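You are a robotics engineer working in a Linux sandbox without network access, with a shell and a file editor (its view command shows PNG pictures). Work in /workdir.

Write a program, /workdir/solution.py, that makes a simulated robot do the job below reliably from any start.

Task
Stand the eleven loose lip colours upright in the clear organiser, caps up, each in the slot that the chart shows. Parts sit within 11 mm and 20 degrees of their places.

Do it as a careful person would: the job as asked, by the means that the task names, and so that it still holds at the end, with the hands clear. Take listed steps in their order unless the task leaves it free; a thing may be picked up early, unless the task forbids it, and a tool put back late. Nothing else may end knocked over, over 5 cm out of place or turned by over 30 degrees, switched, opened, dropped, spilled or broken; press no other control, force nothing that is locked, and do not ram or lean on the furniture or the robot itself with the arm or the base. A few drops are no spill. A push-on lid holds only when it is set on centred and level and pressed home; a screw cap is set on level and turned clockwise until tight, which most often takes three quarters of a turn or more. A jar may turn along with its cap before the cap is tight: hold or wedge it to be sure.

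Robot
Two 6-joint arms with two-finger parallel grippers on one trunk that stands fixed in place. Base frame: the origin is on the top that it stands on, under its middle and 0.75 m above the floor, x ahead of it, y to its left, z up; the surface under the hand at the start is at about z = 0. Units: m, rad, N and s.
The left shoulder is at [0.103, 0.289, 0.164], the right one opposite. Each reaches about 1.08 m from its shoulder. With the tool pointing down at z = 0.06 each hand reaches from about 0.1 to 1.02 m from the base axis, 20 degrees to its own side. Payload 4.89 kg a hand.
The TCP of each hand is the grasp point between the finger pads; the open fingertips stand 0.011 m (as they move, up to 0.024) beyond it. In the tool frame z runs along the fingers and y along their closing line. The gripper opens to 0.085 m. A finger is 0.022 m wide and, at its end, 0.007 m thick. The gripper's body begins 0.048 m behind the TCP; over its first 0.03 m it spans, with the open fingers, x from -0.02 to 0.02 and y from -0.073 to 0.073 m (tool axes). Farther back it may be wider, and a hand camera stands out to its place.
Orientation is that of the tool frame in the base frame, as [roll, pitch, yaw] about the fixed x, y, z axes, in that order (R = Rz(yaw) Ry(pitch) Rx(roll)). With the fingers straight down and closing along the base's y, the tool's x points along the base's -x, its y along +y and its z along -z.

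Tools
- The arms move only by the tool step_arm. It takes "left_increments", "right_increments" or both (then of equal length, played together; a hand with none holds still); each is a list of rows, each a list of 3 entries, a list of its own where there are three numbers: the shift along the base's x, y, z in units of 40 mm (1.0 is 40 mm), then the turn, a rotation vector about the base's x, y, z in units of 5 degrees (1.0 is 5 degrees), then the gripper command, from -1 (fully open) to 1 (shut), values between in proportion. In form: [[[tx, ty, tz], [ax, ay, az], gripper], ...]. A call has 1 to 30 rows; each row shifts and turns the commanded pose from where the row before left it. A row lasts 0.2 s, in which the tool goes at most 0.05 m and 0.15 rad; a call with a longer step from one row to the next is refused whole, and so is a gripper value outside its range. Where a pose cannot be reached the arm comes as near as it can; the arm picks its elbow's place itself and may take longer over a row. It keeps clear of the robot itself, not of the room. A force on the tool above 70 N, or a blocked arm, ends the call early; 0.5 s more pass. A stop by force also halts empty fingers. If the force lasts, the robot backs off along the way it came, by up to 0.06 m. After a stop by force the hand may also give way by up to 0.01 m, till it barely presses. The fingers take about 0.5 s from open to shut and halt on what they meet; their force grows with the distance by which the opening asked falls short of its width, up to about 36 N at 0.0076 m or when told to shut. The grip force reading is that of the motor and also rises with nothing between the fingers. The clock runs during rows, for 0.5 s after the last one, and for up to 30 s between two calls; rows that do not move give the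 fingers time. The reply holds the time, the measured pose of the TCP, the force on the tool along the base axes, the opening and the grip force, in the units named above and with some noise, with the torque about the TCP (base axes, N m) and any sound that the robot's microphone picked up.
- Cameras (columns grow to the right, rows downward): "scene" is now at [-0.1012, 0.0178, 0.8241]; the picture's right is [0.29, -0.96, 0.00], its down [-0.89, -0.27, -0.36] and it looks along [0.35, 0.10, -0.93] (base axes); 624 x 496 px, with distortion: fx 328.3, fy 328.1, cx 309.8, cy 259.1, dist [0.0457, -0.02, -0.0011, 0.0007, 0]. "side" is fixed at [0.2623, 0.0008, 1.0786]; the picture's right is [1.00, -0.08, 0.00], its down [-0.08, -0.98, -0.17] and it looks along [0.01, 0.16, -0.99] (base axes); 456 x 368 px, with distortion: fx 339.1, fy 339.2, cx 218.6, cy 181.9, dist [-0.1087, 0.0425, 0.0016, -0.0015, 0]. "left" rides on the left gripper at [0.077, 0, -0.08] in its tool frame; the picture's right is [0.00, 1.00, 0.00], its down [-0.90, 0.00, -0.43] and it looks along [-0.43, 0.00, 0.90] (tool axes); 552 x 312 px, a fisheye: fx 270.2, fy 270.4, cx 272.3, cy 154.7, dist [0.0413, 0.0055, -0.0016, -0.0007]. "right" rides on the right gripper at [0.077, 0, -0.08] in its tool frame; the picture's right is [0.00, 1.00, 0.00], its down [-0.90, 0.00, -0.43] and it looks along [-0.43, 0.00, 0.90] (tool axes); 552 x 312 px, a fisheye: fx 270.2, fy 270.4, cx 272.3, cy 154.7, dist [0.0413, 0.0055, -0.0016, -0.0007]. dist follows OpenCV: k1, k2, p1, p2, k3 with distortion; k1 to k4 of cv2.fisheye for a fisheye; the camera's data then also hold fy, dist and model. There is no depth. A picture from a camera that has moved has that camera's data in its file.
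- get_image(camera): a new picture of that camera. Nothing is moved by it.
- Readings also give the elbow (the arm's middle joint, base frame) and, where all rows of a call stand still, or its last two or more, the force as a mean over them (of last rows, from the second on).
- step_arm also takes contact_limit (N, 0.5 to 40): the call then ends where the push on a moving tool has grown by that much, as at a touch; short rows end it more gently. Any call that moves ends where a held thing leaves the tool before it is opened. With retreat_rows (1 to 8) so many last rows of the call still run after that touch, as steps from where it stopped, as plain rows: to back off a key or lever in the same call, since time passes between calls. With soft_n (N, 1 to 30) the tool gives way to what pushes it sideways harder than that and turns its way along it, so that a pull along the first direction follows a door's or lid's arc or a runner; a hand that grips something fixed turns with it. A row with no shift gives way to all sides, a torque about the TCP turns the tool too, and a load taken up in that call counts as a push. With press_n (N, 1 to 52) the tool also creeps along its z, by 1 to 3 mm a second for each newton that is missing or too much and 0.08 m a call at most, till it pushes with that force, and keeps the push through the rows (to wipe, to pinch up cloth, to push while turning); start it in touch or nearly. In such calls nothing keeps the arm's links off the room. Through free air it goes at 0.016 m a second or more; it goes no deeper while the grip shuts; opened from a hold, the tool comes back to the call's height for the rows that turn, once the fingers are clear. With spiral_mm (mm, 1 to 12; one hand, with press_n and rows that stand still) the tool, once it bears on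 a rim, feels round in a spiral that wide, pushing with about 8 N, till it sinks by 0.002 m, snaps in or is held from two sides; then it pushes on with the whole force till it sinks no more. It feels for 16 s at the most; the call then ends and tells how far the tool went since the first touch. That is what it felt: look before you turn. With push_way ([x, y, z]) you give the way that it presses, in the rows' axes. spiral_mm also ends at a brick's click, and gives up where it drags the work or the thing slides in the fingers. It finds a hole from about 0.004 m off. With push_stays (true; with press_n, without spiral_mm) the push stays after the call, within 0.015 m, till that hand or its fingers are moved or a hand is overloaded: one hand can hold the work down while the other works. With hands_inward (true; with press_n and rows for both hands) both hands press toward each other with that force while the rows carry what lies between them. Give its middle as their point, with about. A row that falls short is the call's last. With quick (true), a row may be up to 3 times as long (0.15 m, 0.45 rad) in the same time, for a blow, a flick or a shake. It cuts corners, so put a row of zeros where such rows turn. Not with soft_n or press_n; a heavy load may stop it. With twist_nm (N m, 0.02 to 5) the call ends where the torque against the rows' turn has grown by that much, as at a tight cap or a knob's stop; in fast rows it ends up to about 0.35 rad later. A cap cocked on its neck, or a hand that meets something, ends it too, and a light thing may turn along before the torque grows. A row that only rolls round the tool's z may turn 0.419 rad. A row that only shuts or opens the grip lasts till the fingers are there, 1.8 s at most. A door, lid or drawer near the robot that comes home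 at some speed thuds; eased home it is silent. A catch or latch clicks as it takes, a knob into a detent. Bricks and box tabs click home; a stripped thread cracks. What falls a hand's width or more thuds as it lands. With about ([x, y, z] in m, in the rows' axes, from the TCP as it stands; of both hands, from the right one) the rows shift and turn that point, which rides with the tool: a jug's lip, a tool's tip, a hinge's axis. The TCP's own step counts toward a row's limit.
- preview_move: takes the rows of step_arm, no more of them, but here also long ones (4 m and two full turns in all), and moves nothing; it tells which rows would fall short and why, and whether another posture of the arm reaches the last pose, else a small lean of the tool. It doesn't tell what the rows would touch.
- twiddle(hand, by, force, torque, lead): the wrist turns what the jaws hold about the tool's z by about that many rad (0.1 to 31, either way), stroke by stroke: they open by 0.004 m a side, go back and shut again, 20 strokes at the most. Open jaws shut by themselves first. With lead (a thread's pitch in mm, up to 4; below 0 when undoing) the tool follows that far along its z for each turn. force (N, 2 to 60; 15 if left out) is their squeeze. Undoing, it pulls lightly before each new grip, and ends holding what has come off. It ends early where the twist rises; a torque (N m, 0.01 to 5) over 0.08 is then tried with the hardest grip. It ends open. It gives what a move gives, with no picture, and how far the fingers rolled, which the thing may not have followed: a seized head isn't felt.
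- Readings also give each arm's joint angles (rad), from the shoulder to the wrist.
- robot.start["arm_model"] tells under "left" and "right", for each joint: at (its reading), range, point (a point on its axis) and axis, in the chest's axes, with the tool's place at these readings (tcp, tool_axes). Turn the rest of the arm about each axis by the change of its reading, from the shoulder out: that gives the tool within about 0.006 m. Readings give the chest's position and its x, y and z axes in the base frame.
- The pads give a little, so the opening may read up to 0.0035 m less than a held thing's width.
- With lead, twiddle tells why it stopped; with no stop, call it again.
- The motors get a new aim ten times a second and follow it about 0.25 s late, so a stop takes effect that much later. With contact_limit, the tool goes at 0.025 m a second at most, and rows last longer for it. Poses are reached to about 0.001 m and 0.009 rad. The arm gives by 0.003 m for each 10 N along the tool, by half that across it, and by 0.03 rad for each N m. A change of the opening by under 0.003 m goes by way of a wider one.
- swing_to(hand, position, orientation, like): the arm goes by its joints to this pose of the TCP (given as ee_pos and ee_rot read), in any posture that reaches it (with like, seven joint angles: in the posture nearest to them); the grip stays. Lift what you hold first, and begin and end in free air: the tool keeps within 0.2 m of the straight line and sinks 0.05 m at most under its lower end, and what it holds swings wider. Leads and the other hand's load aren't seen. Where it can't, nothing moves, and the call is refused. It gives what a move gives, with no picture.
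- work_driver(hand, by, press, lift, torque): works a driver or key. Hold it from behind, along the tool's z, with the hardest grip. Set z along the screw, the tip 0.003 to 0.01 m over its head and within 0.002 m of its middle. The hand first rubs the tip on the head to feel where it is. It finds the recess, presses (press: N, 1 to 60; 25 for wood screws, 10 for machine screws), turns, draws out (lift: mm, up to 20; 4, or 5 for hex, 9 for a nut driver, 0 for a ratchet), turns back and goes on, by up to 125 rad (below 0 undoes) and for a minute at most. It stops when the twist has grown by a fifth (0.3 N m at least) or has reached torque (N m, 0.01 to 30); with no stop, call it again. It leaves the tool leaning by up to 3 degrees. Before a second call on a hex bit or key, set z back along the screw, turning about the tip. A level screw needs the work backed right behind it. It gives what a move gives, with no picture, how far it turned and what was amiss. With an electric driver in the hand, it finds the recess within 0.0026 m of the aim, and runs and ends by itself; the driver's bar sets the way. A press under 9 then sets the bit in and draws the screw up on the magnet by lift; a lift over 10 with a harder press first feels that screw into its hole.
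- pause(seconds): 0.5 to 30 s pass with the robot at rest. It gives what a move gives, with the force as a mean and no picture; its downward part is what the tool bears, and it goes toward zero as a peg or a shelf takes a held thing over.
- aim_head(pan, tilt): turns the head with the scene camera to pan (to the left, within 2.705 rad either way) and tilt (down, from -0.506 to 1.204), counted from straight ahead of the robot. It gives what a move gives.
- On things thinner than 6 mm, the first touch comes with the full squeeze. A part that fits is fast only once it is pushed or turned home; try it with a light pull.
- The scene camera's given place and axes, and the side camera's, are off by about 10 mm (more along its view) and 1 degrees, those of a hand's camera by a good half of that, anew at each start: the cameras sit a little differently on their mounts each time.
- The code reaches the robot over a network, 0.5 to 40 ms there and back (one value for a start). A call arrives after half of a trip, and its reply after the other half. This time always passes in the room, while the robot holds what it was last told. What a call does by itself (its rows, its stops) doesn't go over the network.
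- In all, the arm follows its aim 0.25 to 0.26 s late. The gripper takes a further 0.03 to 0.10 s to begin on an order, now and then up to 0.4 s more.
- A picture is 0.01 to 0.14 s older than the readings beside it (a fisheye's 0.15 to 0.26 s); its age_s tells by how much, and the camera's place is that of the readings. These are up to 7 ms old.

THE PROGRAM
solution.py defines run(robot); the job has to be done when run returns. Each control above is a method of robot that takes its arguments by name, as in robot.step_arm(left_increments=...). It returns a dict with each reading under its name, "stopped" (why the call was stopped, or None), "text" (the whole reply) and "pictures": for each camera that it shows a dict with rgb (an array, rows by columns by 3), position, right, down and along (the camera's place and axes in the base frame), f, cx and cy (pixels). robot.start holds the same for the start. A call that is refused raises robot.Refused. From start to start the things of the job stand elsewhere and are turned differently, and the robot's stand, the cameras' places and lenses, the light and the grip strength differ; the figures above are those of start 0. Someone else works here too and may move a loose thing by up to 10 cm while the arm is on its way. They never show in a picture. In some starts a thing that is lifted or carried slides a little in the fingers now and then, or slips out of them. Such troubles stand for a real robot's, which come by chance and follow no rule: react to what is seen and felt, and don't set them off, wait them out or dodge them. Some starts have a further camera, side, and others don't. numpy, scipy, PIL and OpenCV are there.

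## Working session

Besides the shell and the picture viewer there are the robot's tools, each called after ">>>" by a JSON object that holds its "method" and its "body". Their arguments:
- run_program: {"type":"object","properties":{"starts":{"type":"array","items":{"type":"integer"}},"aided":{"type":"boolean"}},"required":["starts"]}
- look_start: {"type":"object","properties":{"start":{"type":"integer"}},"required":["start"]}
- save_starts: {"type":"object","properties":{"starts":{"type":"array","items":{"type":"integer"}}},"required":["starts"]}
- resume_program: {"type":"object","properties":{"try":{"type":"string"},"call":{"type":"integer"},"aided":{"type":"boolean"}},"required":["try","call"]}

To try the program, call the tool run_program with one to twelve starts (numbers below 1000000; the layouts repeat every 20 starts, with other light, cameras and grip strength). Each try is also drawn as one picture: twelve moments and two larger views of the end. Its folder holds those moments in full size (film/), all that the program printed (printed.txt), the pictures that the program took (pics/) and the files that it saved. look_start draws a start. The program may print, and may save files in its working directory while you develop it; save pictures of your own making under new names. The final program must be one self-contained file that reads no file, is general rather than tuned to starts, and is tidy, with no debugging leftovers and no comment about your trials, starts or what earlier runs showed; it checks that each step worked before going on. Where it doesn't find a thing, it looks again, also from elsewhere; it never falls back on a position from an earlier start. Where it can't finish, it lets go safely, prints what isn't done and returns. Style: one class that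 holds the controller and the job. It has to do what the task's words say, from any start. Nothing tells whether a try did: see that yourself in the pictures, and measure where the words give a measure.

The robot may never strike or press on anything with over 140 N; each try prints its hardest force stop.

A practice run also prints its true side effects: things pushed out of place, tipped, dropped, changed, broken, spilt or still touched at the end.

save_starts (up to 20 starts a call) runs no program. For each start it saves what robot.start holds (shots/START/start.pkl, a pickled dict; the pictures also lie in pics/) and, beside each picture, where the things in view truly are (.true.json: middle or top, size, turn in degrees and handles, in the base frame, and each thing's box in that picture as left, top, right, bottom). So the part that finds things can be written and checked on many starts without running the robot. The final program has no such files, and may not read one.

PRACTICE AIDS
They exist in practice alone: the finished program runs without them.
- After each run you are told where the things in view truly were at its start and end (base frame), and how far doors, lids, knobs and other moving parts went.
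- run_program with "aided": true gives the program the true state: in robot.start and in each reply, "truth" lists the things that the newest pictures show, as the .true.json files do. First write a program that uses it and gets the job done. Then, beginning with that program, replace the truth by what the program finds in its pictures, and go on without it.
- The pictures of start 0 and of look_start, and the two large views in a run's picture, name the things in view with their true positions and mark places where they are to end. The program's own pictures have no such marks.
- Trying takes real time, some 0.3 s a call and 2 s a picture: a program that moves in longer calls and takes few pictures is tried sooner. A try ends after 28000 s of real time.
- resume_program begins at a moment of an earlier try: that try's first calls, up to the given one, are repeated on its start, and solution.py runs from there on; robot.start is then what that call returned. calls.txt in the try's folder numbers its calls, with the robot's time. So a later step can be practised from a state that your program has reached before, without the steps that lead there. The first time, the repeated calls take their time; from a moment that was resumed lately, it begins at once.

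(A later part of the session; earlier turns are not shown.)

```bash
cd /workdir; sed -n 1,520p dev/main.py
```

```text
"""Stand the eleven loose lip colours in the clear organiser, caps up, as the chart shows.

The right arm is parked and the left one does the work, guided by its hand camera. A lying
tube is first laid on a free part of the desk, then taken by its cap with the hand at 45 degrees,
so that a quarter turn of the hand stands it up. Every move is checked beforehand against a model
of the hand and of the things seen, and every step is checked afterwards.

A pose is [x, y, z, yaw, tilt]: the TCP in metres, then degrees. At tilt 0 the fingers point down;
a positive tilt swings them toward the yaw direction, with the camera underneath.
A tone is (brightness, red, blue), as logarithms relative to the bare desk.
"""
from copy import copy
from functools import lru_cache
from itertools import islice, product
from types import SimpleNamespace

import cv2
import numpy as np
from scipy.ndimage import map_coordinates, maximum_filter
from scipy.optimize import least_squares, linear_sum_assignment
from scipy.spatial import cKDTree
from scipy.spatial.distance import cdist
from scipy.spatial.transform import Rotation

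# Diameter, length and height of the seam under the cap, then the coloured bands from the foot up:
# from, to, width (all in mm) and tone.
TUBES = {
    "red and white lipstick": (20, 73, 28, [(0, 28, 20, -.35, .53, -.04), (28, 73, 20, .08, .01, 0)]),
    "black lipstick": (19, 69, 26, [(0, 69, 19, -1.4, 0, .02)]),
    "yellow gloss": (22, 83, 49, [(6, 48, 15.5, -.06, .13, -.28), (48, 78, 15.5, -.03, .12, -.27)]),
    "pale pink gloss": (18, 80, 50, [(3.5, 48.5, 14, 0, .1, .01), (48.5, 73.5, 12, -.05, .08, .03)]),
    "lilac gloss": (18, 95, 63.5, [(1.5, 18.5, 15, -.3, .085, .04), (18.5, 96.5, 17.5, -.35, .075, .18)]),
    "grey gloss": (17, 97, 34, [(11, 25.5, 6, -.52, .26, -.04), (25.5, 33, 16.5, -.52, .52, -.08),
                                (33, 96.5, 17, -.18, .02, .04)]),
    "rose gloss": (13, 95, 61.5, [(1, 39, 13, -.5, .53, -.01), (39, 62, 13, -.29, .26, 0),
                                  (62, 96, 13, -.11, .12, -.04)]),
    "mauve gloss": (15, 100, 64, [(7.5, 64, 11.5, -.18, .19, .055), (64, 101, 15, .04, .03, -.05)]),
    "coral gloss": (14, 97, 59.5, [(7, 59, 11.5, -.3, .38, -.045), (59, 97, 14, -.15, .07, -.09)]),
    "nude gloss": (13, 118, 75.5, [(0, 75.5, 13, -.13, .21, -.075), (75.5, 118, 13, -.14, .2, -.09)]),
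    "cherry gloss": (15, 100, 64, [(7.5, 64, 11.5, -.37, .41, .005), (64, 101, 15, .02, .03, -.05)]),
}

# The organiser: four rows of six slots under a rim that rises toward the back.
PITCH = np.array([.02588, .02616])
FRONT_RIM, RIM_RISE = .0177, .461
SLOT_WIDTH, SLOT_FLOORS = .024, (.003, .008)
BACK_ROW_TOPS = {2: .119, 3: .149}

# The chart: its lean, the width of a cell, the spans of the front and the second row up its face,
# and the tones of each drawing in two stretches above the foot of its cell.
CHART_LEAN, CHART_CELL = 71, .0517
CHART_ROWS = ((.09, .205), (.221, .339))
CHART_HEIGHTS = np.r_[np.linspace(.016, .028, 5), np.linspace(.038, .047, 5)]
DRAWINGS = {
    "red and white lipstick": (-.15, .5, -.06, .15, .08, -.02),
    "black lipstick": (-1.16, .05, 0, -1.17, .05, 0),
    "yellow gloss": (-.27, .26, -.8, -.2, .23, -.75),
    "pale pink gloss": (.08, .22, .07, .05, .22, .07),
    "lilac gloss": (-.08, .1, .14, -.1, .1, .19),
    "grey gloss": (-.4, .48, -.06, -.02, .15, .06),
    "rose gloss": (-.4, .6, 0, -.24, .35, .01),
    "mauve gloss": (-.3, .41, .13, -.3, .4, .13),
    "coral gloss": (-.39, .72, -.09, -.38, .71, -.09),
    "nude gloss": (.03, .24, -.06, .03, .24, -.06),
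    "cherry gloss": (-.66, .95, .09, -.67, .96, .09),
}

# The hand, in the tool frame.
FULL_OPENING = .085
PAD_HALF, PAD_TIP = .011, .0243
PAD_CORNER = np.array([-PAD_HALF, 0, PAD_TIP])
CAMERA = np.array([.077, 0, -.08])
SIGHT = np.array([-.32, 0, .947])
FINGER_BOXES = np.array([[(-.011, 0, -.014), (.011, .0072, PAD_TIP)], [(-.0075, 0, -.014), (.0075, .0135, .0185)],
                         [(-.014, -.002, -.034), (.014, .034, -.013)]])
BODY_BOXES = np.array([[(-.02, -.073, -.085), (.02, .073, -.034)], [(-.056, -.04, -.14), (.065, .04, -.068)],
                       [(.06, -.018, -.1), (.096, .018, -.062)], [(-.045, -.045, -.3), (.045, .045, -.14)]])
WRIST_BACK, WRIST_LINK, WRIST_SIDE, WRIST_RADIUS = .242, .1, .134, .058
# The arm's root, with the margin that it keeps round itself: aside from its axis, height and radius.
SHOULDER_BALLS = np.array([(0, .05, .1), (0, .12, .085), (.04, .163, .085), (.1, .163, .085), (.158, .163, .085),
                           (.138, .23, .075), (.138, .3, .075)])
POST = np.array([-.08, 0])

# Free play of the open fingers round a tube, and the lengths of rows for free, close and feeling moves.
GRIP_PLAY, RELEASE_PLAY = .012, .004
BRISK, CAREFUL, FEELING = .035, .01, .0015
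TOUCH_FORCE = 3
# Places where a tube may be laid for the grip on its cap (ahead and left of the organiser), and places
# on which the search for a missing tube looks.
STAGES = list(product((.05, .07, .025, -.02), (.19, .24, .15, .29)))
SEARCH_SPOTS = [(-.09, .28), (-.09, .06), (-.09, -.16), (.03, .22), (-.22, .14), (-.22, -.1), (.03, -.2), (-.02, 0)]
# How high the hand keeps over the desk while a tube may stand unseen on it, and otherwise.
HIGH_HEADROOM, LOW_HEADROOM = .085, .02
SEAT_YAWS = np.arange(-80, 81, 5.)
# The yaws, tilts and distances from which the organiser is looked over, and how much more than on the
# open desk tones may stray there.
REVIEW_ANGLES = [(0, -5, .26), (-50, 28, .21), (-25, 15, .21), (0, 42, .21), (25, 15, .21), (50, 28, .21)]
CLUTTER_SLACK = 1.6
UPRIGHT = np.cos(np.radians(17))
MOST_FAILURES = 5

UP, LEVEL = np.array([0, 0, 1.]), np.eye(3)[:2]
TONES = np.array([[1 / 3, 1 / 3, 1 / 3], [1, -1, 0], [0, -1, 1]], np.float32)


def heading(degrees):
    angle = np.radians(degrees)
    return np.stack([np.cos(angle), np.sin(angle), 0 * angle], -1)


def bearing(vector):
    return np.degrees(np.arctan2(vector[..., 1], vector[..., 0]))


def unit(vector):
    return vector / (np.linalg.norm(vector, axis=-1, keepdims=True) + 1e-12)


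def tool_axes(yaw, tilt):
    turn = Rotation.from_euler("ZY", np.stack([yaw, np.negative(tilt)], -1), degrees=True)
    return turn.as_matrix() * [-1, 1, -1]


def shifted(pose, shift):
    return np.r_[pose[:3] + shift, pose[3:]]


def sample(image, pixels):
    return cv2.remap(image, pixels.astype(np.float32), None, cv2.INTER_LINEAR)


def likeness(tone, wanted, slack):
    """How well a tone agrees with the wanted one, from 0 to 1."""
    colour = np.abs(wanted[1:])
    spread = np.r_[.25 + .15 * abs(wanted[0]), .025 + .16 * colour + .04 * colour.max() - .02 * wanted[0]]
    return np.exp(-.5 * (((tone - wanted) / (slack * spread)) ** 2).sum(-1))


def contrast(difference):
    """How distinct a difference of tones is, from 0 to 1."""
    size = np.linalg.norm(difference / [.2, .06, .06], axis=-1)
    return size / (size + .7)


class LipColourJob:
    """The controller and the job. A step that fails raises RuntimeError, and the job takes it up anew."""

    def __init__(self, robot):
        self.robot = robot
        self.readings = dict(robot.start)
        self.base = np.array(robot.start["arm_model"]["left"]["point"][0]) * [1, 1, 0]
        self.opening = {"left": FULL_OPENING, "right": FULL_OPENING}
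        self.mount = np.zeros(6)
        self.desk_tint = None
        self.organiser = None
        self.chart = None
        self.headroom = HIGH_HEADROOM
        self.held = None
        self.seat_rooms = None
        self.tubes = []
        for name, (diameter, length, seam, bands) in TUBES.items():
            bands = np.array(bands) / [1e3, 1e3, 1e3, 1, 1, 1]
            self.tubes.append(SimpleNamespace(
                name=name, radius=diameter / 2e3, length=length / 1e3, seam=seam / 1e3,
                bands=bands, key_band=np.hypot(bands[:, 4], bands[:, 5]).argmax(),
                foot=None, axis=None, last_seen=None, slot=None, placed=False, ruled_out=[], failures=0))

    # ------------------------------------------------------------------ moving

    def tool(self, hand="left"):
        """The measured place and axes of the tool."""
        axes = Rotation.from_euler("xyz", self.readings[hand + "_ee_rot"]).as_matrix()
        return np.array(self.readings[hand + "_ee_pos"]), axes

    def pose(self, hand="left"):
        """The measured pose, with the yaw wound up as far as the wrist is."""
        place, axes = self.tool(hand)
        yaw, pitch, _ = Rotation.from_matrix(axes * [-1, 1, -1]).as_euler("ZYX", degrees=True)
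        joints = np.degrees(self.readings[hand + "_joint angles"])
        wound = (joints[-1] - joints[0]) * (1 if hand == "left" else -1)
        return np.r_[place, yaw + 360 * round((wound - yaw) / 360), -pitch]

    @staticmethod
    def subdivide(path, step, turn):
        """Poses in small steps along a path, with a rest at each corner."""
        poses = []
        for a, b in zip(path, path[1:]):
            count = np.ceil(max(np.linalg.norm(b[:3] - a[:3]) / step, np.linalg.norm(b[3:] - a[3:]) / turn))
            poses += list(np.linspace(a, b, int(count) + 1)) if count else []
        return np.array(poses or path[:1])

    def grip_command(self, hand):
        return float(np.clip(1 - 2 * self.opening[hand] / FULL_OPENING, -1, 1))

    def rows(self, path, step, turn, hand="left"):
        poses = self.subdivide([self.pose(hand)] + list(path), step, turn)
        axes = tool_axes(poses[:, 3], poses[:, 4])
        axes[0] = self.tool(hand)[1]
        return [[((b[:3] - a[:3]) / .04).tolist(),
                 (Rotation.from_matrix(new @ old.T).as_rotvec(degrees=True) / 5).tolist(), self.grip_command(hand)]
                for a, b, old, new in zip(poses, poses[1:], axes, axes[1:])]

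    def play(self, rows, hand="left", **options):
        """Play rows; tell whether they were stopped, and notice a tube that has gone."""
        stopped = None
        for first in range(0, len(rows), 30):
            reply = self.robot.step_arm(**{hand + "_increments": rows[first:first + 30]}, **options)
            self.readings.update(reply)
            stopped = reply["stopped"] or "short by" in reply["text"]
            if stopped:
                break
        if self.held and not self.has(self.held.tube):
            tube = self.held.tube
            tube.last_seen = self.held_place()[0] + tube.length / 2 * self.held_place()[1]
            tube.foot = self.held = None
            self.set_opening(2 * tube.radius)
            raise RuntimeError(f"the {tube.name} left the fingers")
        return bool(stopped)

    def move(self, path, step=BRISK, hand="left"):
        self.play(self.rows(path, step, 7, hand), hand)
        error = self.pose(hand) - path[-1]
        if np.linalg.norm(error[:3]) > .008 or np.abs(error[3:]).max() > 3:
            raise RuntimeError(f"the {hand} arm did not get where it was sent")

    def slide(self, *legs, **options):
        """Shift the tool without turning it; each leg is a shift and the length of its rows."""
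        rows = []
        for shift, step in legs:
            count = max(int(np.ceil(np.linalg.norm(shift) / step)), 1)
            rows += [[(shift / count / .04).tolist(), [0, 0, 0], self.grip_command("left")]] * count
        return self.play(rows, **options)

    def feel(self, point, step):
        """Bring the TCP gently to a point; tells whether it met something. A true touch comes again at once."""
        touch = None
        for _ in range(5):
            if not self.slide((point - self.tool()[0], step), contact_limit=TOUCH_FORCE):
                return False
            if touch is not None and np.linalg.norm(self.tool()[0] - touch) < .0012:
                break
            touch, step = self.tool()[0], min(step, FEELING)
        return True

    def set_opening(self, width):
        if width != self.opening["left"]:
            self.opening["left"] = width
            self.play([[[0, 0, 0], [0, 0, 0], self.grip_command("left")]])

    def has(self, tube):
        return abs(self.readings["left_grip_width"] - 2 * tube.radius) < .0035

    def objection(self, path):
        """Why the arm could not follow a path; empty where it can."""
        rows = next((rows for rows in (self.rows(path, step, 300 * step) for step in (.03, .05, .08, .15, .3))
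                     if len(rows) <= 30), None)
        try:
            text = self.robot.preview_move(left_increments=rows)["text"] if rows else ""
        except self.robot.Refused:
            return "refused"
        return text if "short" in text else ""

    # ------------------------------------------------------------------ keeping clear

    @staticmethod
    def hand_boxes(opening):
        finger = FINGER_BOXES + [0, opening / 2, 0]
        return np.concatenate([finger, np.sort(finger * [1, -1, 1], axis=1), BODY_BOXES])

    @staticmethod
    def tube_balls(foot, axis, radius, length, margin=0):
        """A tube as balls (x, y, z, radius): a string along its axis and a ring at either end."""
        string = foot + np.linspace(radius, length - radius, int(length / .005))[:, None] * axis
        across = unit(np.cross(axis, [.6, .5, .62]))
        ring = heading(np.arange(0, 360, 36)) @ [across, np.cross(axis, across), axis] * (radius - .002)
        rings = np.vstack([foot + .002 * axis + ring, foot + (length - .002) * axis + ring])
        return np.vstack([np.insert(string, 3, radius + margin, 1), np.insert(rings, 3, .002 + margin, 1)])

    def on_rim(self, row, column, organiser=None):
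        """Points of the rim's plane, counted in slots from the front and from the left."""
        x, y, yaw, rise = self.organiser if organiser is None else organiser
        back, left = np.asarray(row)[..., None] * PITCH[0], (3 - np.asarray(column)[..., None]) * PITCH[1]
        return [x, y, FRONT_RIM + rise] + back * (heading(yaw) + RIM_RISE * UP) + left * heading(yaw + 90)

    def slot_floor(self, slot):
        return np.r_[self.on_rim(slot[0] + .5, slot[1] + .5)[:2], SLOT_FLOORS[slot[0]]]

    def rim_grid(self, points):
        """The row and the column over which points lie."""
        across = heading(self.organiser[2] + np.array([0, -90])).T / PITCH
        return np.moveaxis((points - self.on_rim(0, 0)) @ across, -1, 0)

    def is_behind_walls(self, points):
        row, column = self.rim_grid(points)
        return (abs(row - 2) < 2) & (abs(column - 3) < 3) & (points[..., 2] < FRONT_RIM + RIM_RISE * PITCH[0] * (row - .3))

    def is_near_organiser(self, points, margin):
        row, column = self.rim_grid(np.array(points))
        return (np.maximum((abs(row - 2) - 2) * PITCH[0], (abs(column - 3) - 3) * PITCH[1]) < margin).any()

    def balls_of(self, tube, margin=0):
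        return self.tube_balls(tube.foot, tube.axis, tube.radius, tube.length, margin)

    def organiser_balls(self):
        """The organiser and the tubes in its back rows."""
        grid = np.array([(i, j) for i in range(13) for j in range(19) if i % 3 == 0 or j % 3 == 0]) / 3
        rim = self.on_rim(*grid.T)
        wall = rim[(grid[:, 0] == 0) | (grid[:, 1] % 6 == 0)] * [1, 1, .5]
        balls = [np.insert(np.vstack([rim, wall]), 3, .002, 1)]
        for (row, top), column in product(BACK_ROW_TOPS.items(), range(6)):
            foot = self.on_rim(row + .5, column + .5)
            balls.append(self.tube_balls(foot, UP, .009, top - foot[2], .002))
        return np.vstack(balls)

    def fixed_balls(self):
        """The organiser and the clutter at both ends of the desk."""
        x, y = self.organiser[:2]
        books = [(x + ahead, y + .44 + left, 0, .03) for ahead, left in product(np.arange(-.12, .16, .025), (0, .04, .08))]
        toys = [(x + ahead, y - .43, .06, .07) for ahead in np.arange(-.04, .2, .04)]
        return np.vstack([self.organiser_balls(), books, toys])

    def obstacles(self, but=None):
        balls = [self.fixed_balls()] + [
            self.balls_of(tube, 0 if not self.is_on_desk(tube) else .004 if tube.axis[2] > .5 else .001)
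            for tube in self.tubes if tube.foot is not None and tube is not but and not (self.held and tube is self.held.tube)]
        if self.headroom == HIGH_HEADROOM and any(tube.last_seen is not None for tube in self.missing()):
            balls.append([(*self.on_rim(row, column)[:2], .1, .03) for row, column in product((0, 1.5), range(7))])
        return np.vstack(balls)

    def wrist(self, poses):
        """Centres of balls that cover the wrist's links, and the direction that the arm points in."""
        along = tool_axes(poses[:, 3], poses[:, 4])[:, :, 2]
        centre = poses[:, :3] - WRIST_BACK * along
        span = np.linalg.norm((centre - self.base)[:, :2], axis=1)
        pointing = bearing(centre - self.base) + np.degrees(np.arcsin(np.minimum(WRIST_SIDE / span, 1)))
        side = heading(pointing + 90)
        link = WRIST_LINK * unit(np.cross(side, along))
        return np.stack([centre + k * link + j * WRIST_SIDE * side
                         for k, j in ((0, 0), (.5, 0), (1.2, 0), (1, .5), (1, 1))], 1), pointing

    def hand_gaps(self, poses, opening, centres, radii, most):
        """For each pose, how far the hand stays from some balls, up to a distance that is plenty."""
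        gaps = np.full(len(poses), most)
        local = (centres - poses[:, None, :3]) @ tool_axes(poses[:, 3], poses[:, 4])
        for low, high in self.hand_boxes(opening):
            pose, ball = np.nonzero(np.abs(local[..., 2] - (low[2] + high[2]) / 2) < (high[2] - low[2]) / 2 + radii + most)
            outside = np.maximum(low - local[pose, ball], local[pose, ball] - high)
            distance = np.linalg.norm(np.maximum(outside, 0), axis=1) + np.minimum(outside.max(1), 0)
            np.minimum.at(gaps, pose, distance - radii[ball])
        return gaps

    def reach(self, poses):
        """Roughly how far each pose is inside the arm's reach: off its shoulder, both bases and the post
        between them, and short of full stretch and of the wrist's end stop."""
        centres, pointing = self.wrist(poses)
        own, other, post = [np.linalg.norm(centres[..., :2] - axis, axis=2)
                            for axis in (self.base[:2], self.base[:2] * [1, -1], POST)]
        shoulder = self.base + heading(pointing - 90)[:, None] * SHOULDER_BALLS[:, :1] + SHOULDER_BALLS[:, 1:2] * UP
        return np.min([self.hand_gaps(poses, .035, shoulder, SHOULDER_BALLS[:, 2], .15),
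                       own[:, 0] - .22 - .5 * np.maximum(.33 - centres[:, 0, 2], 0), other.min(1) - .11,
                       post.min(1) - .1, .81 - own[:, -1], (170 - np.abs(poses[:, 3] - pointing)) / 500], 0)

    def clearance(self, poses, opening, balls, held=None):
        """For each pose, how far the hand, the wrist and a held tube stay from the balls and the chart,
        and how high they stay over the desk."""
        places, axes = poses[:, :3], tool_axes(poses[:, 3], poses[:, 4])
        gaps = self.hand_gaps(poses, opening, balls[:, :3], balls[:, 3], .03)
        centres = self.wrist(poses)[0]
        radii = np.full(centres.shape[1], WRIST_RADIUS)
        if held:
            own = self.tube_balls(held.foot, held.axis, held.tube.radius, held.tube.length)
            centres = np.hstack([centres, places[:, None] + own[:, :3] @ axes.transpose(0, 2, 1)])
            radii = np.r_[radii, own[:, 3]]
        apart = np.array([(cdist(group, balls[:, :3]) - balls[:, 3]).min(1) for group in centres])
        gaps = np.minimum(gaps, (apart - radii).min(1))
        corners = np.array([corner for box in self.hand_boxes(opening) for corner in product(*box.T)])
        points = np.hstack([centres, places[:, None] + corners @ axes.transpose(0, 2, 1)])
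        radii = np.r_[radii, np.zeros(len(corners))]
        x, y, yaw = self.chart[:3] if self.chart is not None else self.organiser[:3] + [.125, 0, 0]
        facing = np.cos(np.radians(CHART_LEAN)) * UP - np.sin(np.radians(CHART_LEAN)) * heading(yaw)
        gaps = np.minimum(gaps, ((points - [x, y, 0]) @ facing - radii).min(1) - .008)
        return gaps, (points[..., 2] - radii).min(1)

    def room(self, poses, opening, balls, held=None, floor=-.002):
        """The clearance of poses; -1 for those that are too low or out of reach."""
        poses = np.array(poses)
        gaps, heights = self.clearance(poses, opening, balls, held)
        return np.where((self.reach(poses) > 0) & (heights > floor), gaps, -1)

    def finger_gap(self):
        return 2 * self.held.tube.radius if self.held else self.opening["left"]

    def is_clear(self, path, balls, margin):
        """A path has to keep a margin from everything and its headroom over the desk, though above its ends
        it may be as close and as low as they are."""
        poses = self.subdivide(path, .008, 4)
        reach = self.reach(poses)
        if reach.min() < min(reach[0], reach[-1], 0) - .002:
            return False
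        gaps, heights = self.clearance(poses, self.finger_gap(), balls, self.held)
        travel = np.r_[0, np.cumsum(np.linalg.norm(np.diff(poses, axis=0) * [1, 1, 0, .002, .002], axis=1))]

        def kept(values, plenty, slope):
            needed = np.minimum(values[0] + slope * travel, values[-1] + slope * (travel[-1] - travel))
            return (values >= np.minimum(needed, plenty) - .001).all()

        return kept(gaps, margin, .15) and kept(heights, self.headroom, .3)

    def route(self, goal, then=()):
        """The lowest clear way to a pose, from which the arm can go on through the poses given; or None."""
        here, balls, lane = self.pose(), self.obstacles(), self.organiser[0] - .06
        climbs = (.03, .06, 1) if abs(goal[2] - here[2]) > .06 else (1,)
        direct = []
        for lift, climb, detour in product((0, .02, .045, .08, .13, .2), climbs, range(4)):
            height = max(here[2], goal[2]) + lift
            first, last = [shifted(end, min(height - end[2], lift + climb) * UP) for end in (here, goal)]
            middle = (first + last) / 2
            between = ([], [np.r_[first[:3], middle[3], last[4]]], [np.r_[lane, middle[1:]]],
                       [np.r_[lane, first[1:]], np.r_[lane, last[1:]]])[detour]
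            direct.append([first] + between + [last, goal])
        roundabout = [[shifted(here, lift * UP), np.r_[.32, y, .24, here[3], 0], np.r_[.32, y, .24, goal[3], 0],
                       shifted(goal, lift * UP), goal] for lift, y in product((.06, .12), (0, .12))]
        for margin, paths in product((.008, .002), (direct, roundabout)):
            for path in islice((path for path in paths if self.is_clear([here] + path, balls, margin)), 2):
                objection = self.objection(path + list(then))
                if not objection:
                    return path
                if "no clear posture" in objection:
                    return None
        return None

    def travel(self, goal, then=()):
        path = self.route(goal, then)
        if path:
            self.move(path)
        return bool(path)

    # ------------------------------------------------------------------ seeing

    def look(self, slack=1):
        """Let the arm settle and take a picture with the left hand's camera."""
        self.readings.update(self.robot.pause(seconds=.5))
        picture = self.robot.get_image(camera="left")["pictures"]["left"]
        return self.develop(picture, *self.tool(), self.readings["left_grip_width"], slack)

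    def develop(self, picture, place, axes, opening, slack=1):
        logs = np.log(cv2.GaussianBlur(picture["rgb"].astype(np.float32), (0, 0), .6) + 8)
        view = SimpleNamespace(
            origin=np.array(picture["position"]), tool=(place, axes), opening=opening, grey=logs.mean(2), slack=slack,
            axes=Rotation.from_matrix(np.array([picture[k] for k in ("right", "down", "along")]).T).as_matrix(),
            focal=np.array([picture["f"], picture["fy"]]), centre=np.array([picture["cx"], picture["cy"]]),
            distortion=np.array(picture["dist"], float))
        self.mask_fingers(view)
        tone = view.raw = logs @ TONES.T
        if self.desk_tint is None:
            self.desk_tint = np.median(tone[:150, 100:-100, 1:].reshape(-1, 2), 0)
        desk = view.valid * np.exp(-(((tone[..., 1:] - self.desk_tint) / .08) ** 2).sum(2))
        level = np.median(view.grey[desk >= min(.4, desk.max())])
        desk = desk * np.exp(-((view.grey - level - .15) / .5) ** 2)
        sums = cv2.resize(np.dstack([tone * desk[..., None], desk]).astype(np.float32), None, fx=.125, fy=.125,
                          interpolation=cv2.INTER_AREA)
        sums = cv2.GaussianBlur(sums, (0, 0), 3) + .01 * np.r_[level, self.desk_tint, 1]
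        view.tone = (tone - cv2.resize(sums[..., :3] / sums[..., 3:], tone.shape[1::-1])).astype(np.float32)
        return view

    def mask_fingers(self, view):
        view.valid = np.ones(view.grey.shape, np.float32)
        lattice = np.array(list(product((0, .5, 1), repeat=3)))
        for low, high in self.hand_boxes(view.opening)[:7]:
            self.hide(view, view.tool[0] + (low + lattice * (high - low)) @ view.tool[1].T)
        view.valid = cv2.erode(view.valid, np.ones((5, 5)))

    def hide(self, view, points):
        cv2.fillConvexPoly(view.valid, cv2.convexHull(self.project(view, points).astype(np.int32)), 0)

    def eye(self, view, mount=None):
        mount = self.mount if mount is None else mount
        return view.origin + view.axes @ mount[:3], view.axes @ Rotation.from_rotvec(mount[3:]).as_matrix()

    def project(self, view, points, mount=None):
        origin, axes = self.eye(view, mount)
        local = (points - origin) @ axes
        radius = np.hypot(local[..., 0], local[..., 1]) + 1e-12
        angle = np.arctan2(radius, local[..., 2])
        bent = angle * np.polyval(np.r_[view.distortion[::-1], 1], angle * angle)
        return local[..., :2] * (bent / radius)[..., None] * view.focal + view.centre

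    def rays(self, view, pixels):
        flat = cv2.fisheye.undistortPoints(((pixels - view.centre) / view.focal)[None], np.eye(3), view.distortion)
        return unit(np.insert(flat[0], 2, 1, 1) @ self.eye(view)[1].T)

    @staticmethod
    def viewpoint(target, yaw, tilt, distance):
        """The pose that shows a point just ahead of the fingers."""
        return np.r_[target - tool_axes(yaw, tilt) @ (CAMERA + distance * SIGHT), yaw, tilt]

    def look_at(self, target, yaw, tilt, distance, slack=1):
        """Look at a point, from farther off where there is no room; None if the arm cannot get there."""
        for further in (0, .03, .07):
            pose = self.viewpoint(target, yaw, tilt, distance + further)
            if self.room([pose], self.finger_gap(), self.obstacles(), self.held, self.headroom)[0] > .005:
                return self.look(slack) if self.travel(pose) else None
        return None

    # ------------------------------------------------------------------ the organiser and the chart

    def find_panel(self, views, drawing, lead, step, height, lean, xs, ys, yaws):
        """Find a leaning panel by its bright lines. The drawing has a layer for the level lines and one for
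        the rising lines, and begins `lead` pixels below the base line. Gives a score and x, y, yaw, rise."""
        slack, sideways = int(.012 / np.sin(np.radians(lean)) / step), int((ys[1] - ys[0]) / 2 / step)
        across = (np.arange(drawing.shape[1] + 2 * sideways) - sideways - (drawing.shape[1] - 1) / 2) * step
        along = (np.arange(drawing.shape[0] + 2 * slack) - slack - lead) * step
        best = (-np.inf, None)
        for yaw, x in product(yaws, xs):
            left = heading(yaw + 90)
            rising = heading(yaw) * np.cos(np.radians(lean)) + UP * np.sin(np.radians(lean))
            origin = np.array([x, np.mean(ys), height])
            points = origin + across[None, :, None] * left + along[:, None, None] * rising
            total = weight = 0
            for view in views:
```

```bash
cd /workdir; sed -n 520,960p dev/main.py
```

```text
            for view in views:
                pixels = self.project(view, points)
                grey, valid = sample(view.grey, pixels), sample(view.valid, pixels)[..., None]
                smooth = cv2.blur(grey, (7, 1)), cv2.blur(grey, (1, 7))
                ridges = np.dstack([layer - np.maximum(np.roll(layer, 2, axis), np.roll(layer, -2, axis))
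                                    for axis, layer in enumerate(smooth)])
                total, weight = total + valid * np.clip(ridges / .05, 0, 1), weight + valid
            scores = cv2.matchTemplate(total / np.maximum(weight, 1), drawing, cv2.TM_CCORR)
            i, j = np.unravel_index(scores.argmax(), scores.shape)
            if scores[i, j] > best[0]:
                found = origin + (j - sideways) * step * left + (i - slack) * step * rising
                best = scores[i, j], np.array([found[0], found[1], yaw, found[2] - height])
        return best

    @staticmethod
    def line_drawing(level, rising, inside):
        """Lines count for a panel inside its outline, and against it where they run on outside."""
        lines = np.dstack([level, rising]) * np.where(inside, 1, -.5)[..., None]
        return (lines / lines[lines > 0].sum()).astype(np.float32)

    def find_rim(self, views, xs, ys, yaws):
        step, lean = .0015, np.degrees(np.arctan(RIM_RISE))
        column, row = np.meshgrid(np.arange(-73, 74) * step / PITCH[1],
                                  np.arange(-24, 42) * step * np.cos(np.radians(lean)) / PITCH[0])
        drawing = self.line_drawing(*[np.exp(-((k - np.round(k)) / .05) ** 2) for k in (row, column)],
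                                    (np.abs(column) < 3.15) & (row > -.15))
        return self.find_panel(views, drawing, 24, step, FRONT_RIM, lean, xs, ys, yaws)

    def find_rim_near(self, view, guess, reach):
        return self.find_rim([view], guess[0] + np.arange(-reach, reach + 1e-6, .008),
                             (guess[1] - reach, guess[1] + reach), guess[2] + np.arange(-4.5, 5, 1.5))[1]

    def rim_points(self, organiser, ahead=0):
        """Points on the walls' tops round the two free rows, each moved `ahead` along its wall."""
        spots = np.array([.25, .5, .75]) + ahead
        grid = [(i, j + k) for i, j, k in product(range(3), range(6), spots)]
        grid += [(i + k, j) for i, j, k in product(range(2), range(7), spots)]
        return self.on_rim(*np.array(grid).T, organiser)

    def rim_profiles(self, view, organiser, mount, reach):
        """The brightness across the expected walls, in quarter pixels, and how sharply it bends."""
        pixels = self.project(view, self.rim_points(organiser), mount)
        along = unit(self.project(view, self.rim_points(organiser, .01), mount) - pixels)
        normal = along[:, ::-1] * [1, -1]
        patch = (pixels[:, None, None] + np.arange(-reach - 3, reach + 3.01, .25)[:, None, None] * normal[:, None, None]
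                 + np.arange(-2, 3)[:, None] * along[:, None, None])
        grey = map_coordinates(view.grey, [patch[..., 1], patch[..., 0]], order=3, mode="nearest").mean(2)
        return pixels, normal, grey, grey[:, 12:-12] - (grey[:, 4:-20] + grey[:, 20:-4]) / 2

    def rim_marks(self, view, organiser, mount, reach):
        """Where the bright walls truly cross the picture near the expected points."""
        pixels, normal, grey, bend = self.rim_profiles(view, organiser, mount, reach)
        ridge = grey[:, 12:-12] - np.maximum(grey[:, :-24], grey[:, 24:])
        best = np.where(ridge > ridge.max(1, keepdims=True) / 2, bend, -9).argmax(1)
        found = (ridge.max(1) > .025) & (best > 0) & (best < 8 * reach) & (sample(view.valid, pixels[None])[0] > .99)
        return pixels + (best / 4 - reach)[:, None] * normal, normal, found

    def best_columns(self, views, organiser, mount):
        """The grid also fits when it is whole columns off: take the shift that has walls all over."""
        choices = [np.r_[self.on_rim(0, column, organiser)[:2], organiser[2:]] for column in range(1, 6)]
        walls = [np.mean([np.minimum(np.abs(self.rim_profiles(view, choice, mount, 1)[3]).max(1), .04)
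                          for view in views]) for choice in choices]
        return max(walls) / .04, choices[np.argmax(walls)]

    def fit_rim(self, views, first):
        """Fit the organiser's pose to the walls seen; the first time also its columns and the camera's mount.
        Gives the share of the marks that agree, the pose and the mount."""
        marks = [self.rim_marks(view, self.find_rim_near(view, self.organiser, .016), self.mount, 4) for view in views]

        def errors(x):
            points = self.rim_points(np.r_[x[:3], 0])
            return np.concatenate([((self.project(view, points, x[3:]) - pixels) * normal).sum(1)[found]
                                   for view, (pixels, normal, found) in zip(views, marks)]
                                  + [(x[3:] - self.mount) / (.02 if first else 1e-6)])

        x = np.r_[self.organiser[:3], self.mount]
        for loss, reach in (("soft_l1", 4), ("soft_l1", 3), ("cauchy", 2), ("cauchy", 2), ("cauchy", 2)):
            x = least_squares(errors, x, loss=loss, f_scale=.4, x_scale=[1, 1, 500, 1, 1, 1, 5, 5, 5]).x
            if first:
                x[:3] = self.best_columns(views, np.r_[x[:3], 0], x[3:])[1][:3]
            marks = [self.rim_marks(view, np.r_[x[:3], 0], x[3:], reach) for view in views]
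        agreeing = (np.abs(errors(x)[:-6]) < .8).sum() / sum(len(found) for _, _, found in marks)
        return agreeing, np.r_[x[:3], 0], x[3:]

    def follow_organiser(self, views):
        """Take note where the organiser has plainly been shifted a little, and tell whether it has."""
        fitted = self.fit_rim(views, first=False)[1]
        shift = np.linalg.norm(self.rim_points(fitted) - self.rim_points(self.organiser), axis=1).max()
        before, after = [np.mean([self.rim_marks(view, organiser, self.mount, 1)[2] for view in views])
                         for organiser in (self.organiser, fitted)]
        if not (.003 < shift < .016 and after > 1.3 * before + .08):
            return False
        self.organiser = fitted
        for tube in self.tubes:
            if tube.placed:
                tube.foot = self.slot_floor(tube.slot)
        return True

    def locate_organiser(self, views):
        score, self.organiser = self.find_rim(views, np.arange(.2, .46, .012), (-.35, .15), np.arange(-12, 13, 3))
        if score < .12:
            raise RuntimeError("the organiser was not found")
        for swing in (0, 12, -12):
            above = self.look_at(self.on_rim(1.2, 3), swing, -5, .26)
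            if above is None:
                continue
            self.organiser = self.find_rim_near(above, self.organiser, .04) * [1, 1, 1, 0]
            close = [self.look_at(self.on_rim(1.2, 3), yaw + swing, tilt, .21)
                     for yaw, tilt in ((-50, 28), (0, 42), (50, 28))]
            close = [above] + [view for view in close if view]
            agreeing, organiser, mount = self.fit_rim(close, first=True)
            if len(close) > 2 and agreeing > .6 and self.best_columns(close, organiser, mount)[0] > .91:
                self.organiser, self.mount = organiser, mount
                return above
        raise RuntimeError("the organiser's slots could not be measured")

    def find_chart(self, view):
        step = .002
        column, height = np.meshgrid(np.arange(-85, 86) * step / CHART_CELL, np.arange(25, 185) * step)
        inside = (np.abs(column) < 2.5) & np.any([(height > low) & (height < high) for low, high in CHART_ROWS], 0)
        drawing = self.line_drawing(0 * column, np.exp(-((column - np.round(column)) / .04) ** 2), inside)
        x, y = self.organiser[:2]
        return self.find_panel([view], drawing, -25, step, 0, CHART_LEAN, x + np.arange(.1, .18, .005),
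                               (y - .05, y + .35), np.arange(-10, 11, 2))

    def chart_slots(self, view, chart):
        """Give each tube the cell whose drawing is most like it; tells the worst misfit and the slots."""
        x, y, yaw, rise = chart
        rising = heading(yaw) * np.cos(np.radians(CHART_LEAN)) + UP * np.sin(np.radians(CHART_LEAN))
        across, heights = np.meshgrid([-.018, -.015, -.002, 0, .002, .015, .018], CHART_HEIGHTS)
        slots, drawn = list(product(range(2), range(6))), []
        for row, column in slots:
            pixels = self.project(view, [x, y, rise] + (CHART_ROWS[row][0] + heights)[..., None] * rising
                                  + ((2.5 - column) * CHART_CELL + across)[..., None] * heading(yaw + 90))
            tone = sample(view.raw, pixels)
            tone = tone[:, 2:5].mean(1) - np.median(tone[:, [0, 1, 5, 6]], 1)
            drawn.append(tone.reshape(2, -1, 3).mean(1).ravel() + 1 - sample(view.valid, pixels).min())
        weights = np.tile([.5, 1, 1], 2)
        misfits = cdist(weights * ([DRAWINGS[tube.name] for tube in self.tubes] + [[0] * 6]), weights * drawn)
        tubes, cells = linear_sum_assignment(misfits ** 2)
        return misfits[tubes, cells].max(), [slots[cell] for cell in cells]

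    def read_chart(self):
        for ahead, left, tilt in ((0, .16, 48), (0, .1, 54), (-.02, .22, 54), (-.03, .14, 42)):
            if not self.travel(np.r_[self.organiser[:2] + [ahead, left], .33, 0, tilt]):
                continue
            view = self.look()
            found = self.find_chart(view)[1]
            charts = [found + np.r_[cells * CHART_CELL * heading(found[2] + 90), 0] for cells in (0, 1, -1)]
            (misfit, slots), chart = min(((self.chart_slots(view, chart), chart) for chart in charts),
                                         key=lambda entry: entry[0][0])
            if misfit < .28:
                self.chart = chart
                for tube, slot in zip(self.tubes, slots):
                    tube.slot = slot
                return
        raise RuntimeError("the chart could not be read")

    # ------------------------------------------------------------------ finding tubes

    def probe(self, view, tube, feet, axes):
        """For places of a tube: a function that reads the picture at points along, across and on top of it,
        how far the tube points at the camera, and the camera's distance."""
        sight = self.eye(view)[0] - feet - axes * tube.length / 2
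        facing = (unit(sight) * axes).sum(1)
        toward = unit(unit(sight) - axes * facing[:, None])
        frames = np.stack([axes, np.cross(axes, toward), toward], 1)

        def read(along, across, height):
            local = np.stack(np.broadcast_arrays(along, across, height), -1)
            points = feet[:, None] + local.reshape(len(local), -1, 3) @ frames
            pixels, shape = self.project(view, points), (len(feet),) + local.shape[1:-1]
            valid = sample(view.valid, pixels) * ~self.is_behind_walls(points)
            return sample(view.tone, pixels).reshape(shape + (3,)), valid.reshape(shape)

        return read, facing, np.linalg.norm(sight, axis=1)

    def match(self, view, tube, feet, axes, gap):
        """How well a tube at each of these places explains a picture, and how much that picture counts.
        Its bands must have their tones and edges, and the steps between them must be there."""
        read, facing, distance = self.probe(view, tube, feet, axes)
        logs = total = seen = 0
        for low, high, width, *wanted in tube.bands:
            count, inner = int(np.clip((high - low) / (4 * gap), 2, 9)), min(gap, .3 * width)
            across = np.array([-1, -1, 0, 1, 1]) * width / 2 + np.array([-1, 1, 0, -1, 1]) * inner
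            tone, valid = read(low + (high - low) * (np.arange(count)[None, :, None] + .5) / count, across,
                               np.sqrt(np.maximum(width ** 2 / 4 - across ** 2, 0)))
            valid = valid[..., 1:4].min(2)
            edges = np.sqrt(contrast(tone[:, :, [0, 4]] - tone[:, :, [1, 3]]).prod(2))
            like = likeness(tone[:, :, 1:4].mean(2), np.array(wanted), view.slack)
            score = (like * (.25 + .75 * edges) * valid).sum(1)
            weight = np.minimum(3 * valid.mean(1), 1) * np.sqrt(high - low)
            logs, total = logs + weight * np.log(score / (valid.sum(1) + 1e-6) + .02), total + weight
            seen = seen + valid.mean(1) * (high - low) / (tube.bands[:, 1] - tube.bands[:, 0]).sum()
        sideways = np.sqrt(np.maximum(1 - facing ** 2, 0))
        joints = np.r_[tube.bands[:, 0], tube.bands[-1, 1]][:, None, None]
        radii = np.r_[tube.bands[:, 2], tube.bands[-1, 2]][:, None, None] / 2
        outline = np.ones((len(feet),) + radii.shape)
        outline[facing < 0, 0] = outline[facing > 0, -1] = -1
        tone, valid = read(joints + (gap / np.maximum(sideways, .3))[:, None, None, None] * [[-1], [1]],
                           radii * [-.45, 0, .45], radii * [.85, .95, .85] * outline)
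        steps = np.diff(np.pad(tube.bands[:, 3:], ((1, 1), (0, 0))), axis=0) * [.3, 1, 1]
        found = np.diff(tone.mean(3), axis=2)[:, :, 0] * [.3, 1, 1]
        there = np.maximum((found * steps).sum(2) / ((steps ** 2).sum(1) + 1e-6), 0)
        weights = np.maximum(contrast(steps / [.3, 1, 1]) ** 2, np.r_[.15, np.zeros(len(steps) - 2), .15])
        ends = np.where(valid.min((2, 3)) > .99, 1.5 * there / (there + .5), .5) @ weights / weights.sum()
        return (np.exp(logs / (total + 1e-9)) * (.5 + .5 * np.minimum(ends, 1)),
                np.clip((seen - .45) / .45, 0, 1) * np.clip((sideways - .15) / .35, 0, 1) * (.2 / distance) ** 2)

    def rate(self, views, tube, feet, axes, gap=.001):
        """How well a tube at each of these places explains the pictures, and how much they show of it."""
        scores, weights = np.array([self.match(view, tube, feet, axes, gap) for view in views]).transpose(1, 0, 2)
        return (scores * weights).sum(0) / np.maximum(weights.sum(0), .3), weights.sum(0)

    def refine(self, views, tube, foot, axis, shifts, swings=(), steps=(.002, .001, .0005, .00025)):
        """Climb to the best match by shifting the tube, and swinging its ends, along the directions given."""
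        moves = np.array(list(product((0, -1, 1), repeat=len(shifts) + len(swings))), float)
        moves = np.vstack([moves, np.outer([2, -2, 4, -4], np.eye(moves.shape[1])[0])])
        shift, swing = moves[:, :len(shifts)] @ shifts, moves[:, len(shifts):] @ np.reshape(swings, (-1, 3))
        half = tube.length / 2
        for step in steps:
            for _ in range(8):
                axes = unit(half * axis + step * swing)
                feet = foot + half * (axis - axes) + step * shift
                scores, shown = self.rate(views, tube, feet, axes, max(.001, 1.2 * step))
                foot, axis = feet[scores.argmax()], axes[scores.argmax()]
                if scores.argmax() == 0:
                    break
        return SimpleNamespace(score=scores.max(), shown=shown[scores.argmax()], foot=foot, axis=axis,
                               middle=foot + half * axis)

    def refine_on_desk(self, views, tube, foot, axis, **options):
        if axis[2] > .5:
            return self.refine(views, tube, foot * [1, 1, 0], UP, LEVEL, **options)
        side = np.cross(UP, axis)
        return self.refine(views, tube, np.r_[foot[:2], tube.radius], axis, [axis, side], [side], **options)

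    def seam_strength(self, view, tube, sighting):
        """How plainly a line crosses the tube where the seam under its cap should be."""
        read = self.probe(view, tube, sighting.foot[None], sighting.axis[None])[0]
        across = tube.radius * np.linspace(-.6, .6, 7)
        along = tube.seam + np.arange(-.004, .0041, .0005)[None, :, None]
        grey = read(along, across, np.sqrt(tube.radius ** 2 - across ** 2))[0][0, :, :, 0].mean(1)
        return np.abs(grey[3:-3] - (grey[:-6] + grey[6:]) / 2).max()

    def on_open_desk(self, points):
        """Whether points are on the part of the desk where loose tubes can be."""
        ahead, left = (points[:, :2] - self.organiser[:2]).T
        from_base = np.hypot(points[:, 0] - self.base[0], np.abs(points[:, 1]) - self.base[1])
        return ((ahead > -.38) & (ahead < .14) & (np.abs(left - .02) < .4) & (from_base > .11)
                & ((ahead < 0) | (np.abs(left) > 3 * PITCH[1])))

    @staticmethod
    def is_on_desk(tube):
        return min(tube.foot[2], abs(tube.axis[2])) < 1e-6

    def sightings(self, views, tube):
        """The places, lying or standing, where the pictures may show a tube; the best comes first."""
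        rough = [] if tube.foot is None else [(tube.foot, tube.axis)]
        low, high, _, *key = tube.bands[tube.key_band]
        for view in views:
            like = np.max([likeness(view.tone, key * np.array([1, rich, rich]), 1) for rich in (1, 1.4)], 0)
            like = cv2.GaussianBlur((like * view.valid).astype(np.float32), (0, 0), 2.5)
            turns, along = np.array(list(product(range(0, 360, 6), np.arange(low + .002, high, .005)))).T
            peaks = np.argwhere((like == cv2.dilate(like, np.ones((15, 15)))) & (like > .15))
            if not len(peaks):
                continue
            origin, rays = self.eye(view)[0], self.rays(view, peaks[np.argsort(-like[tuple(peaks.T)]), ::-1])
            rays = rays[rays[:, 2] < -.3]
            drops = -rays / rays[:, 2:]
            for drop in drops[self.on_open_desk(origin + drops * (origin[2] - .02))][:12]:
                lying = origin + drop * (origin[2] - tube.radius) - along[:, None] * heading(turns)
                standing = (origin + drop * (origin[2] - np.arange(low, high + .004, .003)[:, None])) * [1, 1, 0]
                for feet, axes in ((lying, heading(turns)), (standing, np.tile(UP, (len(standing), 1)))):
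                    best = self.rate([view], tube, feet, axes, .0025)[0].argmax()
                    rough.append((feet[best], axes[best]))
        found = []
        if rough:
            feet, axes = np.array(rough).transpose(1, 0, 2)
            scores = self.rate(views, tube, feet, axes, .0025)[0] * self.on_open_desk(feet + axes * tube.length / 2)
            while len(found) < 8 and scores.max() > .06:
                foot, axis = feet[scores.argmax()], axes[scores.argmax()]
                found.append(self.refine_on_desk(views, tube, foot, axis, steps=(.002, .001)))
                for foot, axis in ((foot, axis), (found[-1].foot, found[-1].axis)):
                    scores[(np.linalg.norm(feet - foot, axis=1) < .015) & (axes @ axis > .96)] = 0
        return sorted(found, key=lambda sighting: -sighting.score)

    def unobstructed(self, view):
        """The picture without the fingers and the organiser."""
        view = copy(view)
        self.mask_fingers(view)
        balls = [self.organiser_balls()] + [self.balls_of(tube) for tube in self.tubes if tube.placed]
        self.hide(view, np.vstack(balls)[:, :3])
        return view

    @staticmethod
    def overlap(tube, place, other, other_place):
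        """Whether two tubes would mostly fill the same space."""
        lines = [where.foot + np.linspace(which.radius, which.length - which.radius, 20)[:, None] * where.axis
                 for which, where in ((tube, place), (other, other_place))]
        apart = cdist(*lines)
        return min(np.median(apart.min(0)), np.median(apart.min(1))) < .6 * (tube.radius + other.radius)

    def follow(self, views, tube):
        """Take note where a tube on the desk has plainly shifted a little; tells whether it is still about."""
        score, shown = self.rate(views, tube, tube.foot[None], tube.axis[None])
        if shown[0] < .4 or not self.is_on_desk(tube):
            return True
        seen = self.refine_on_desk(views, tube, tube.foot, tube.axis, steps=(.002, .001))
        if seen.score > max(.35, 1.5 * score[0]):
            tube.foot, tube.axis = seen.foot, seen.axis
        return seen.score > .25

    def identify(self, views, least, doubted=None):
        """Find the missing tubes in these pictures, those that are no longer where they were, and one in doubt."""
        views = [self.unobstructed(view) for view in views]
        loose = [tube for tube in self.tubes if not tube.placed]
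        sought = [tube for tube in loose if tube.foot is None or tube is doubted or not self.follow(views, tube)]
        known = [tube for tube in loose if not any(tube is other for other in sought)]
        places, best = [], {}
        for row, tube in enumerate(sought):
            for seen in self.sightings(views, tube):
                ruled_out = any(np.linalg.norm(seen.middle - middle) < .015 for middle in tube.ruled_out)
                if seen.score < least + .2 * ruled_out or any(self.overlap(tube, seen, other, other) for other in known):
                    continue
                column = next((k for k, place in enumerate(places) if self.overlap(tube, seen, *place)), len(places))
                if column == len(places):
                    places.append((tube, seen))
                best.setdefault((row, column), seen)
        scores = np.zeros((len(sought), len(places)))
        for cell, seen in best.items():
            scores[cell] = seen.score
        if doubted:
            doubted.foot = None
        for cell in zip(*linear_sum_assignment(-scores)):
            if cell in best:
                sought[cell[0]].foot, sought[cell[0]].axis = best[cell].foot, best[cell].axis

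    def missing(self):
        return [tube for tube in self.tubes if tube.foot is None and tube.failures < MOST_FAILURES]

    def search(self, views=()):
        """Look over the desk and the organiser, likeliest places first, until no tube is missing."""
        views, reviewed = list(views), False
        spots = sorted((np.r_[self.organiser[:2] + spot, 0] for spot in SEARCH_SPOTS),
                       key=lambda spot: np.linalg.norm(spot - self.tool()[0]))
        spots = [tube.last_seen * [1, 1, 0] for tube in self.missing() if tube.last_seen is not None] + spots
        if self.is_near_organiser([self.tool()[0]], .08) and self.tool()[0][2] < .17:
            self.slide(((.17 - self.tool()[0][2]) * UP, CAREFUL))
        self.headroom = HIGH_HEADROOM
        try:
            for spot in spots:
                if self.missing() and not reviewed and self.is_near_organiser([spot], .04):
                    reviewed = self.attempt(self.review)
                view = self.missing() and (self.look_at(spot, 0, -15, .27) or self.look_at(spot, 0, -35, .3))
                if view:
                    views.append(view)
                    self.identify(views, .3)
            if self.missing():
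                self.attempt(self.review, None, .28)
            if self.missing():
                self.identify(views, .22)
            for tube in self.missing():
                tube.ruled_out = []
        finally:
            self.headroom = LOW_HEADROOM

    # ------------------------------------------------------------------ looking over the organiser

    def unhidden(self, views, tube, point):
        """The pictures without the placed tubes that stand between the camera and a point."""
        views = [copy(view) for view in views]
        for view in views:
            view.valid = view.valid.copy()
            for other in self.tubes:
                if other.placed and other is not tube:
                    own, theirs = np.linalg.norm(([point, other.foot] - view.origin)[:, :2], axis=1)
                    if theirs < own:
                        self.hide(view, self.balls_of(other)[:, :3])
        return views

    def refine_freely(self, views, tube, foot, axis):
        """The best match near a place. Its score is marked down where the pictures show little of it."""
        side = unit(np.cross(axis, [.6, .5, .62]))
        sides = [side, np.cross(axis, side)]
        seen = self.refine(self.unhidden(views, tube, foot + axis * tube.length / 2), tube, foot, axis,
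                           [axis] + sides, sides, steps=(.002, .001))
        seen.score *= seen.shown / (seen.shown + .4)
        return seen

    @staticmethod
    def lowest_point(tube, feet, axes):
        rise = axes[..., 2]
        return feet[..., 2] + np.minimum(rise * tube.length, 0) - tube.radius * np.sqrt(np.maximum(1 - rise ** 2, 0))

    def can_rest(self, tube, feet, axes, slack):
        """Whether a tube could be at these places: borne by something, and not inside anything."""
        balls = np.vstack([self.organiser_balls()] + [self.balls_of(other) for other in self.tubes
                                                      if other is not tube and other.foot is not None])
        spine = feet[:, None] + axes[:, None] * np.linspace(tube.radius, tube.length - tube.radius, 12)[:, None]
        apart, nearest = cKDTree(balls[:, :3]).query(spine)
        touching = (apart - balls[nearest, 3]).min(1) < tube.radius + slack
        low = self.lowest_point(tube, feet, axes)
        return ((apart.min(1) > tube.radius - slack) & (low > -slack) & (touching | (low < SLOT_FLOORS[1] + slack))
                & (self.rim_grid(spine)[0].max(1) < 5))

    def colour_volume(self, views, band, grid):
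        """How well the pictures, taken together, show the tone of a band at each point of a grid."""
        total, count = np.log(.1), 1
        for view in views:
            like = cv2.GaussianBlur(likeness(view.tone, band[3:], view.slack).astype(np.float32), (0, 0), 2.5)
            pixels = self.project(view, grid.reshape(len(grid), -1, 3))
            valid = sample(view.valid, pixels)
            total, count = total + valid * np.log(sample(like, pixels) + .05), count + valid
        return (total / count).reshape(grid.shape[:3])

    def places_by_colour(self, views, tube):
        """Places round the organiser, pointing any way, at which a tube's bands would have their tones."""
        step, corner = .003, np.r_[self.organiser[:2] + [-.1, -.17], 0]
        grid = corner + step * np.moveaxis(np.mgrid[:76, :114, :40], 0, -1)
        volumes = [self.colour_volume(views, band, grid) for band in tube.bands]
        key = volumes[tube.key_band]
        peaks = key == maximum_filter(key, 3)
        peaks = grid[peaks][np.argsort(-key[peaks])[:600]]
        balls = self.obstacles(but=tube)
        peaks = peaks[(cdist(peaks, balls[:, :3]) > balls[:, 3]).all(1)][:120]
        rise = np.linspace(1, -1, 500)[:, None]
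        axes = heading(137.508 * np.arange(500)) * np.sqrt(1 - rise ** 2) + rise * UP
        along = np.arange(tube.bands[tube.key_band, 0] + .003, tube.bands[tube.key_band, 1], .006)
        feet = (peaks[:, None, None] - along[:, None, None] * axes).reshape(-1, 3)
        axes = np.resize(axes, feet.shape)
        scores = -9. * (self.lowest_point(tube, feet, axes) < -.005)
        for volume, (low, high, *_) in zip(volumes, tube.bands):
            spine = feet[:, None] + axes[:, None] * np.linspace(low + .002, high - .002, 6)[:, None]
            scores += np.sqrt(high - low) * map_coordinates(volume, ((spine - corner) / step).T, order=0, cval=-2).mean(0)
        best = np.argsort(-scores)[:15000]
        best = best[self.can_rest(tube, feet[best], axes[best], .005)][:3000]
        return feet[best], axes[best]

    def sightings_round_organiser(self, views, tube):
        """The places in, on or beside the organiser where the pictures may show a tube; the best comes first."""
```

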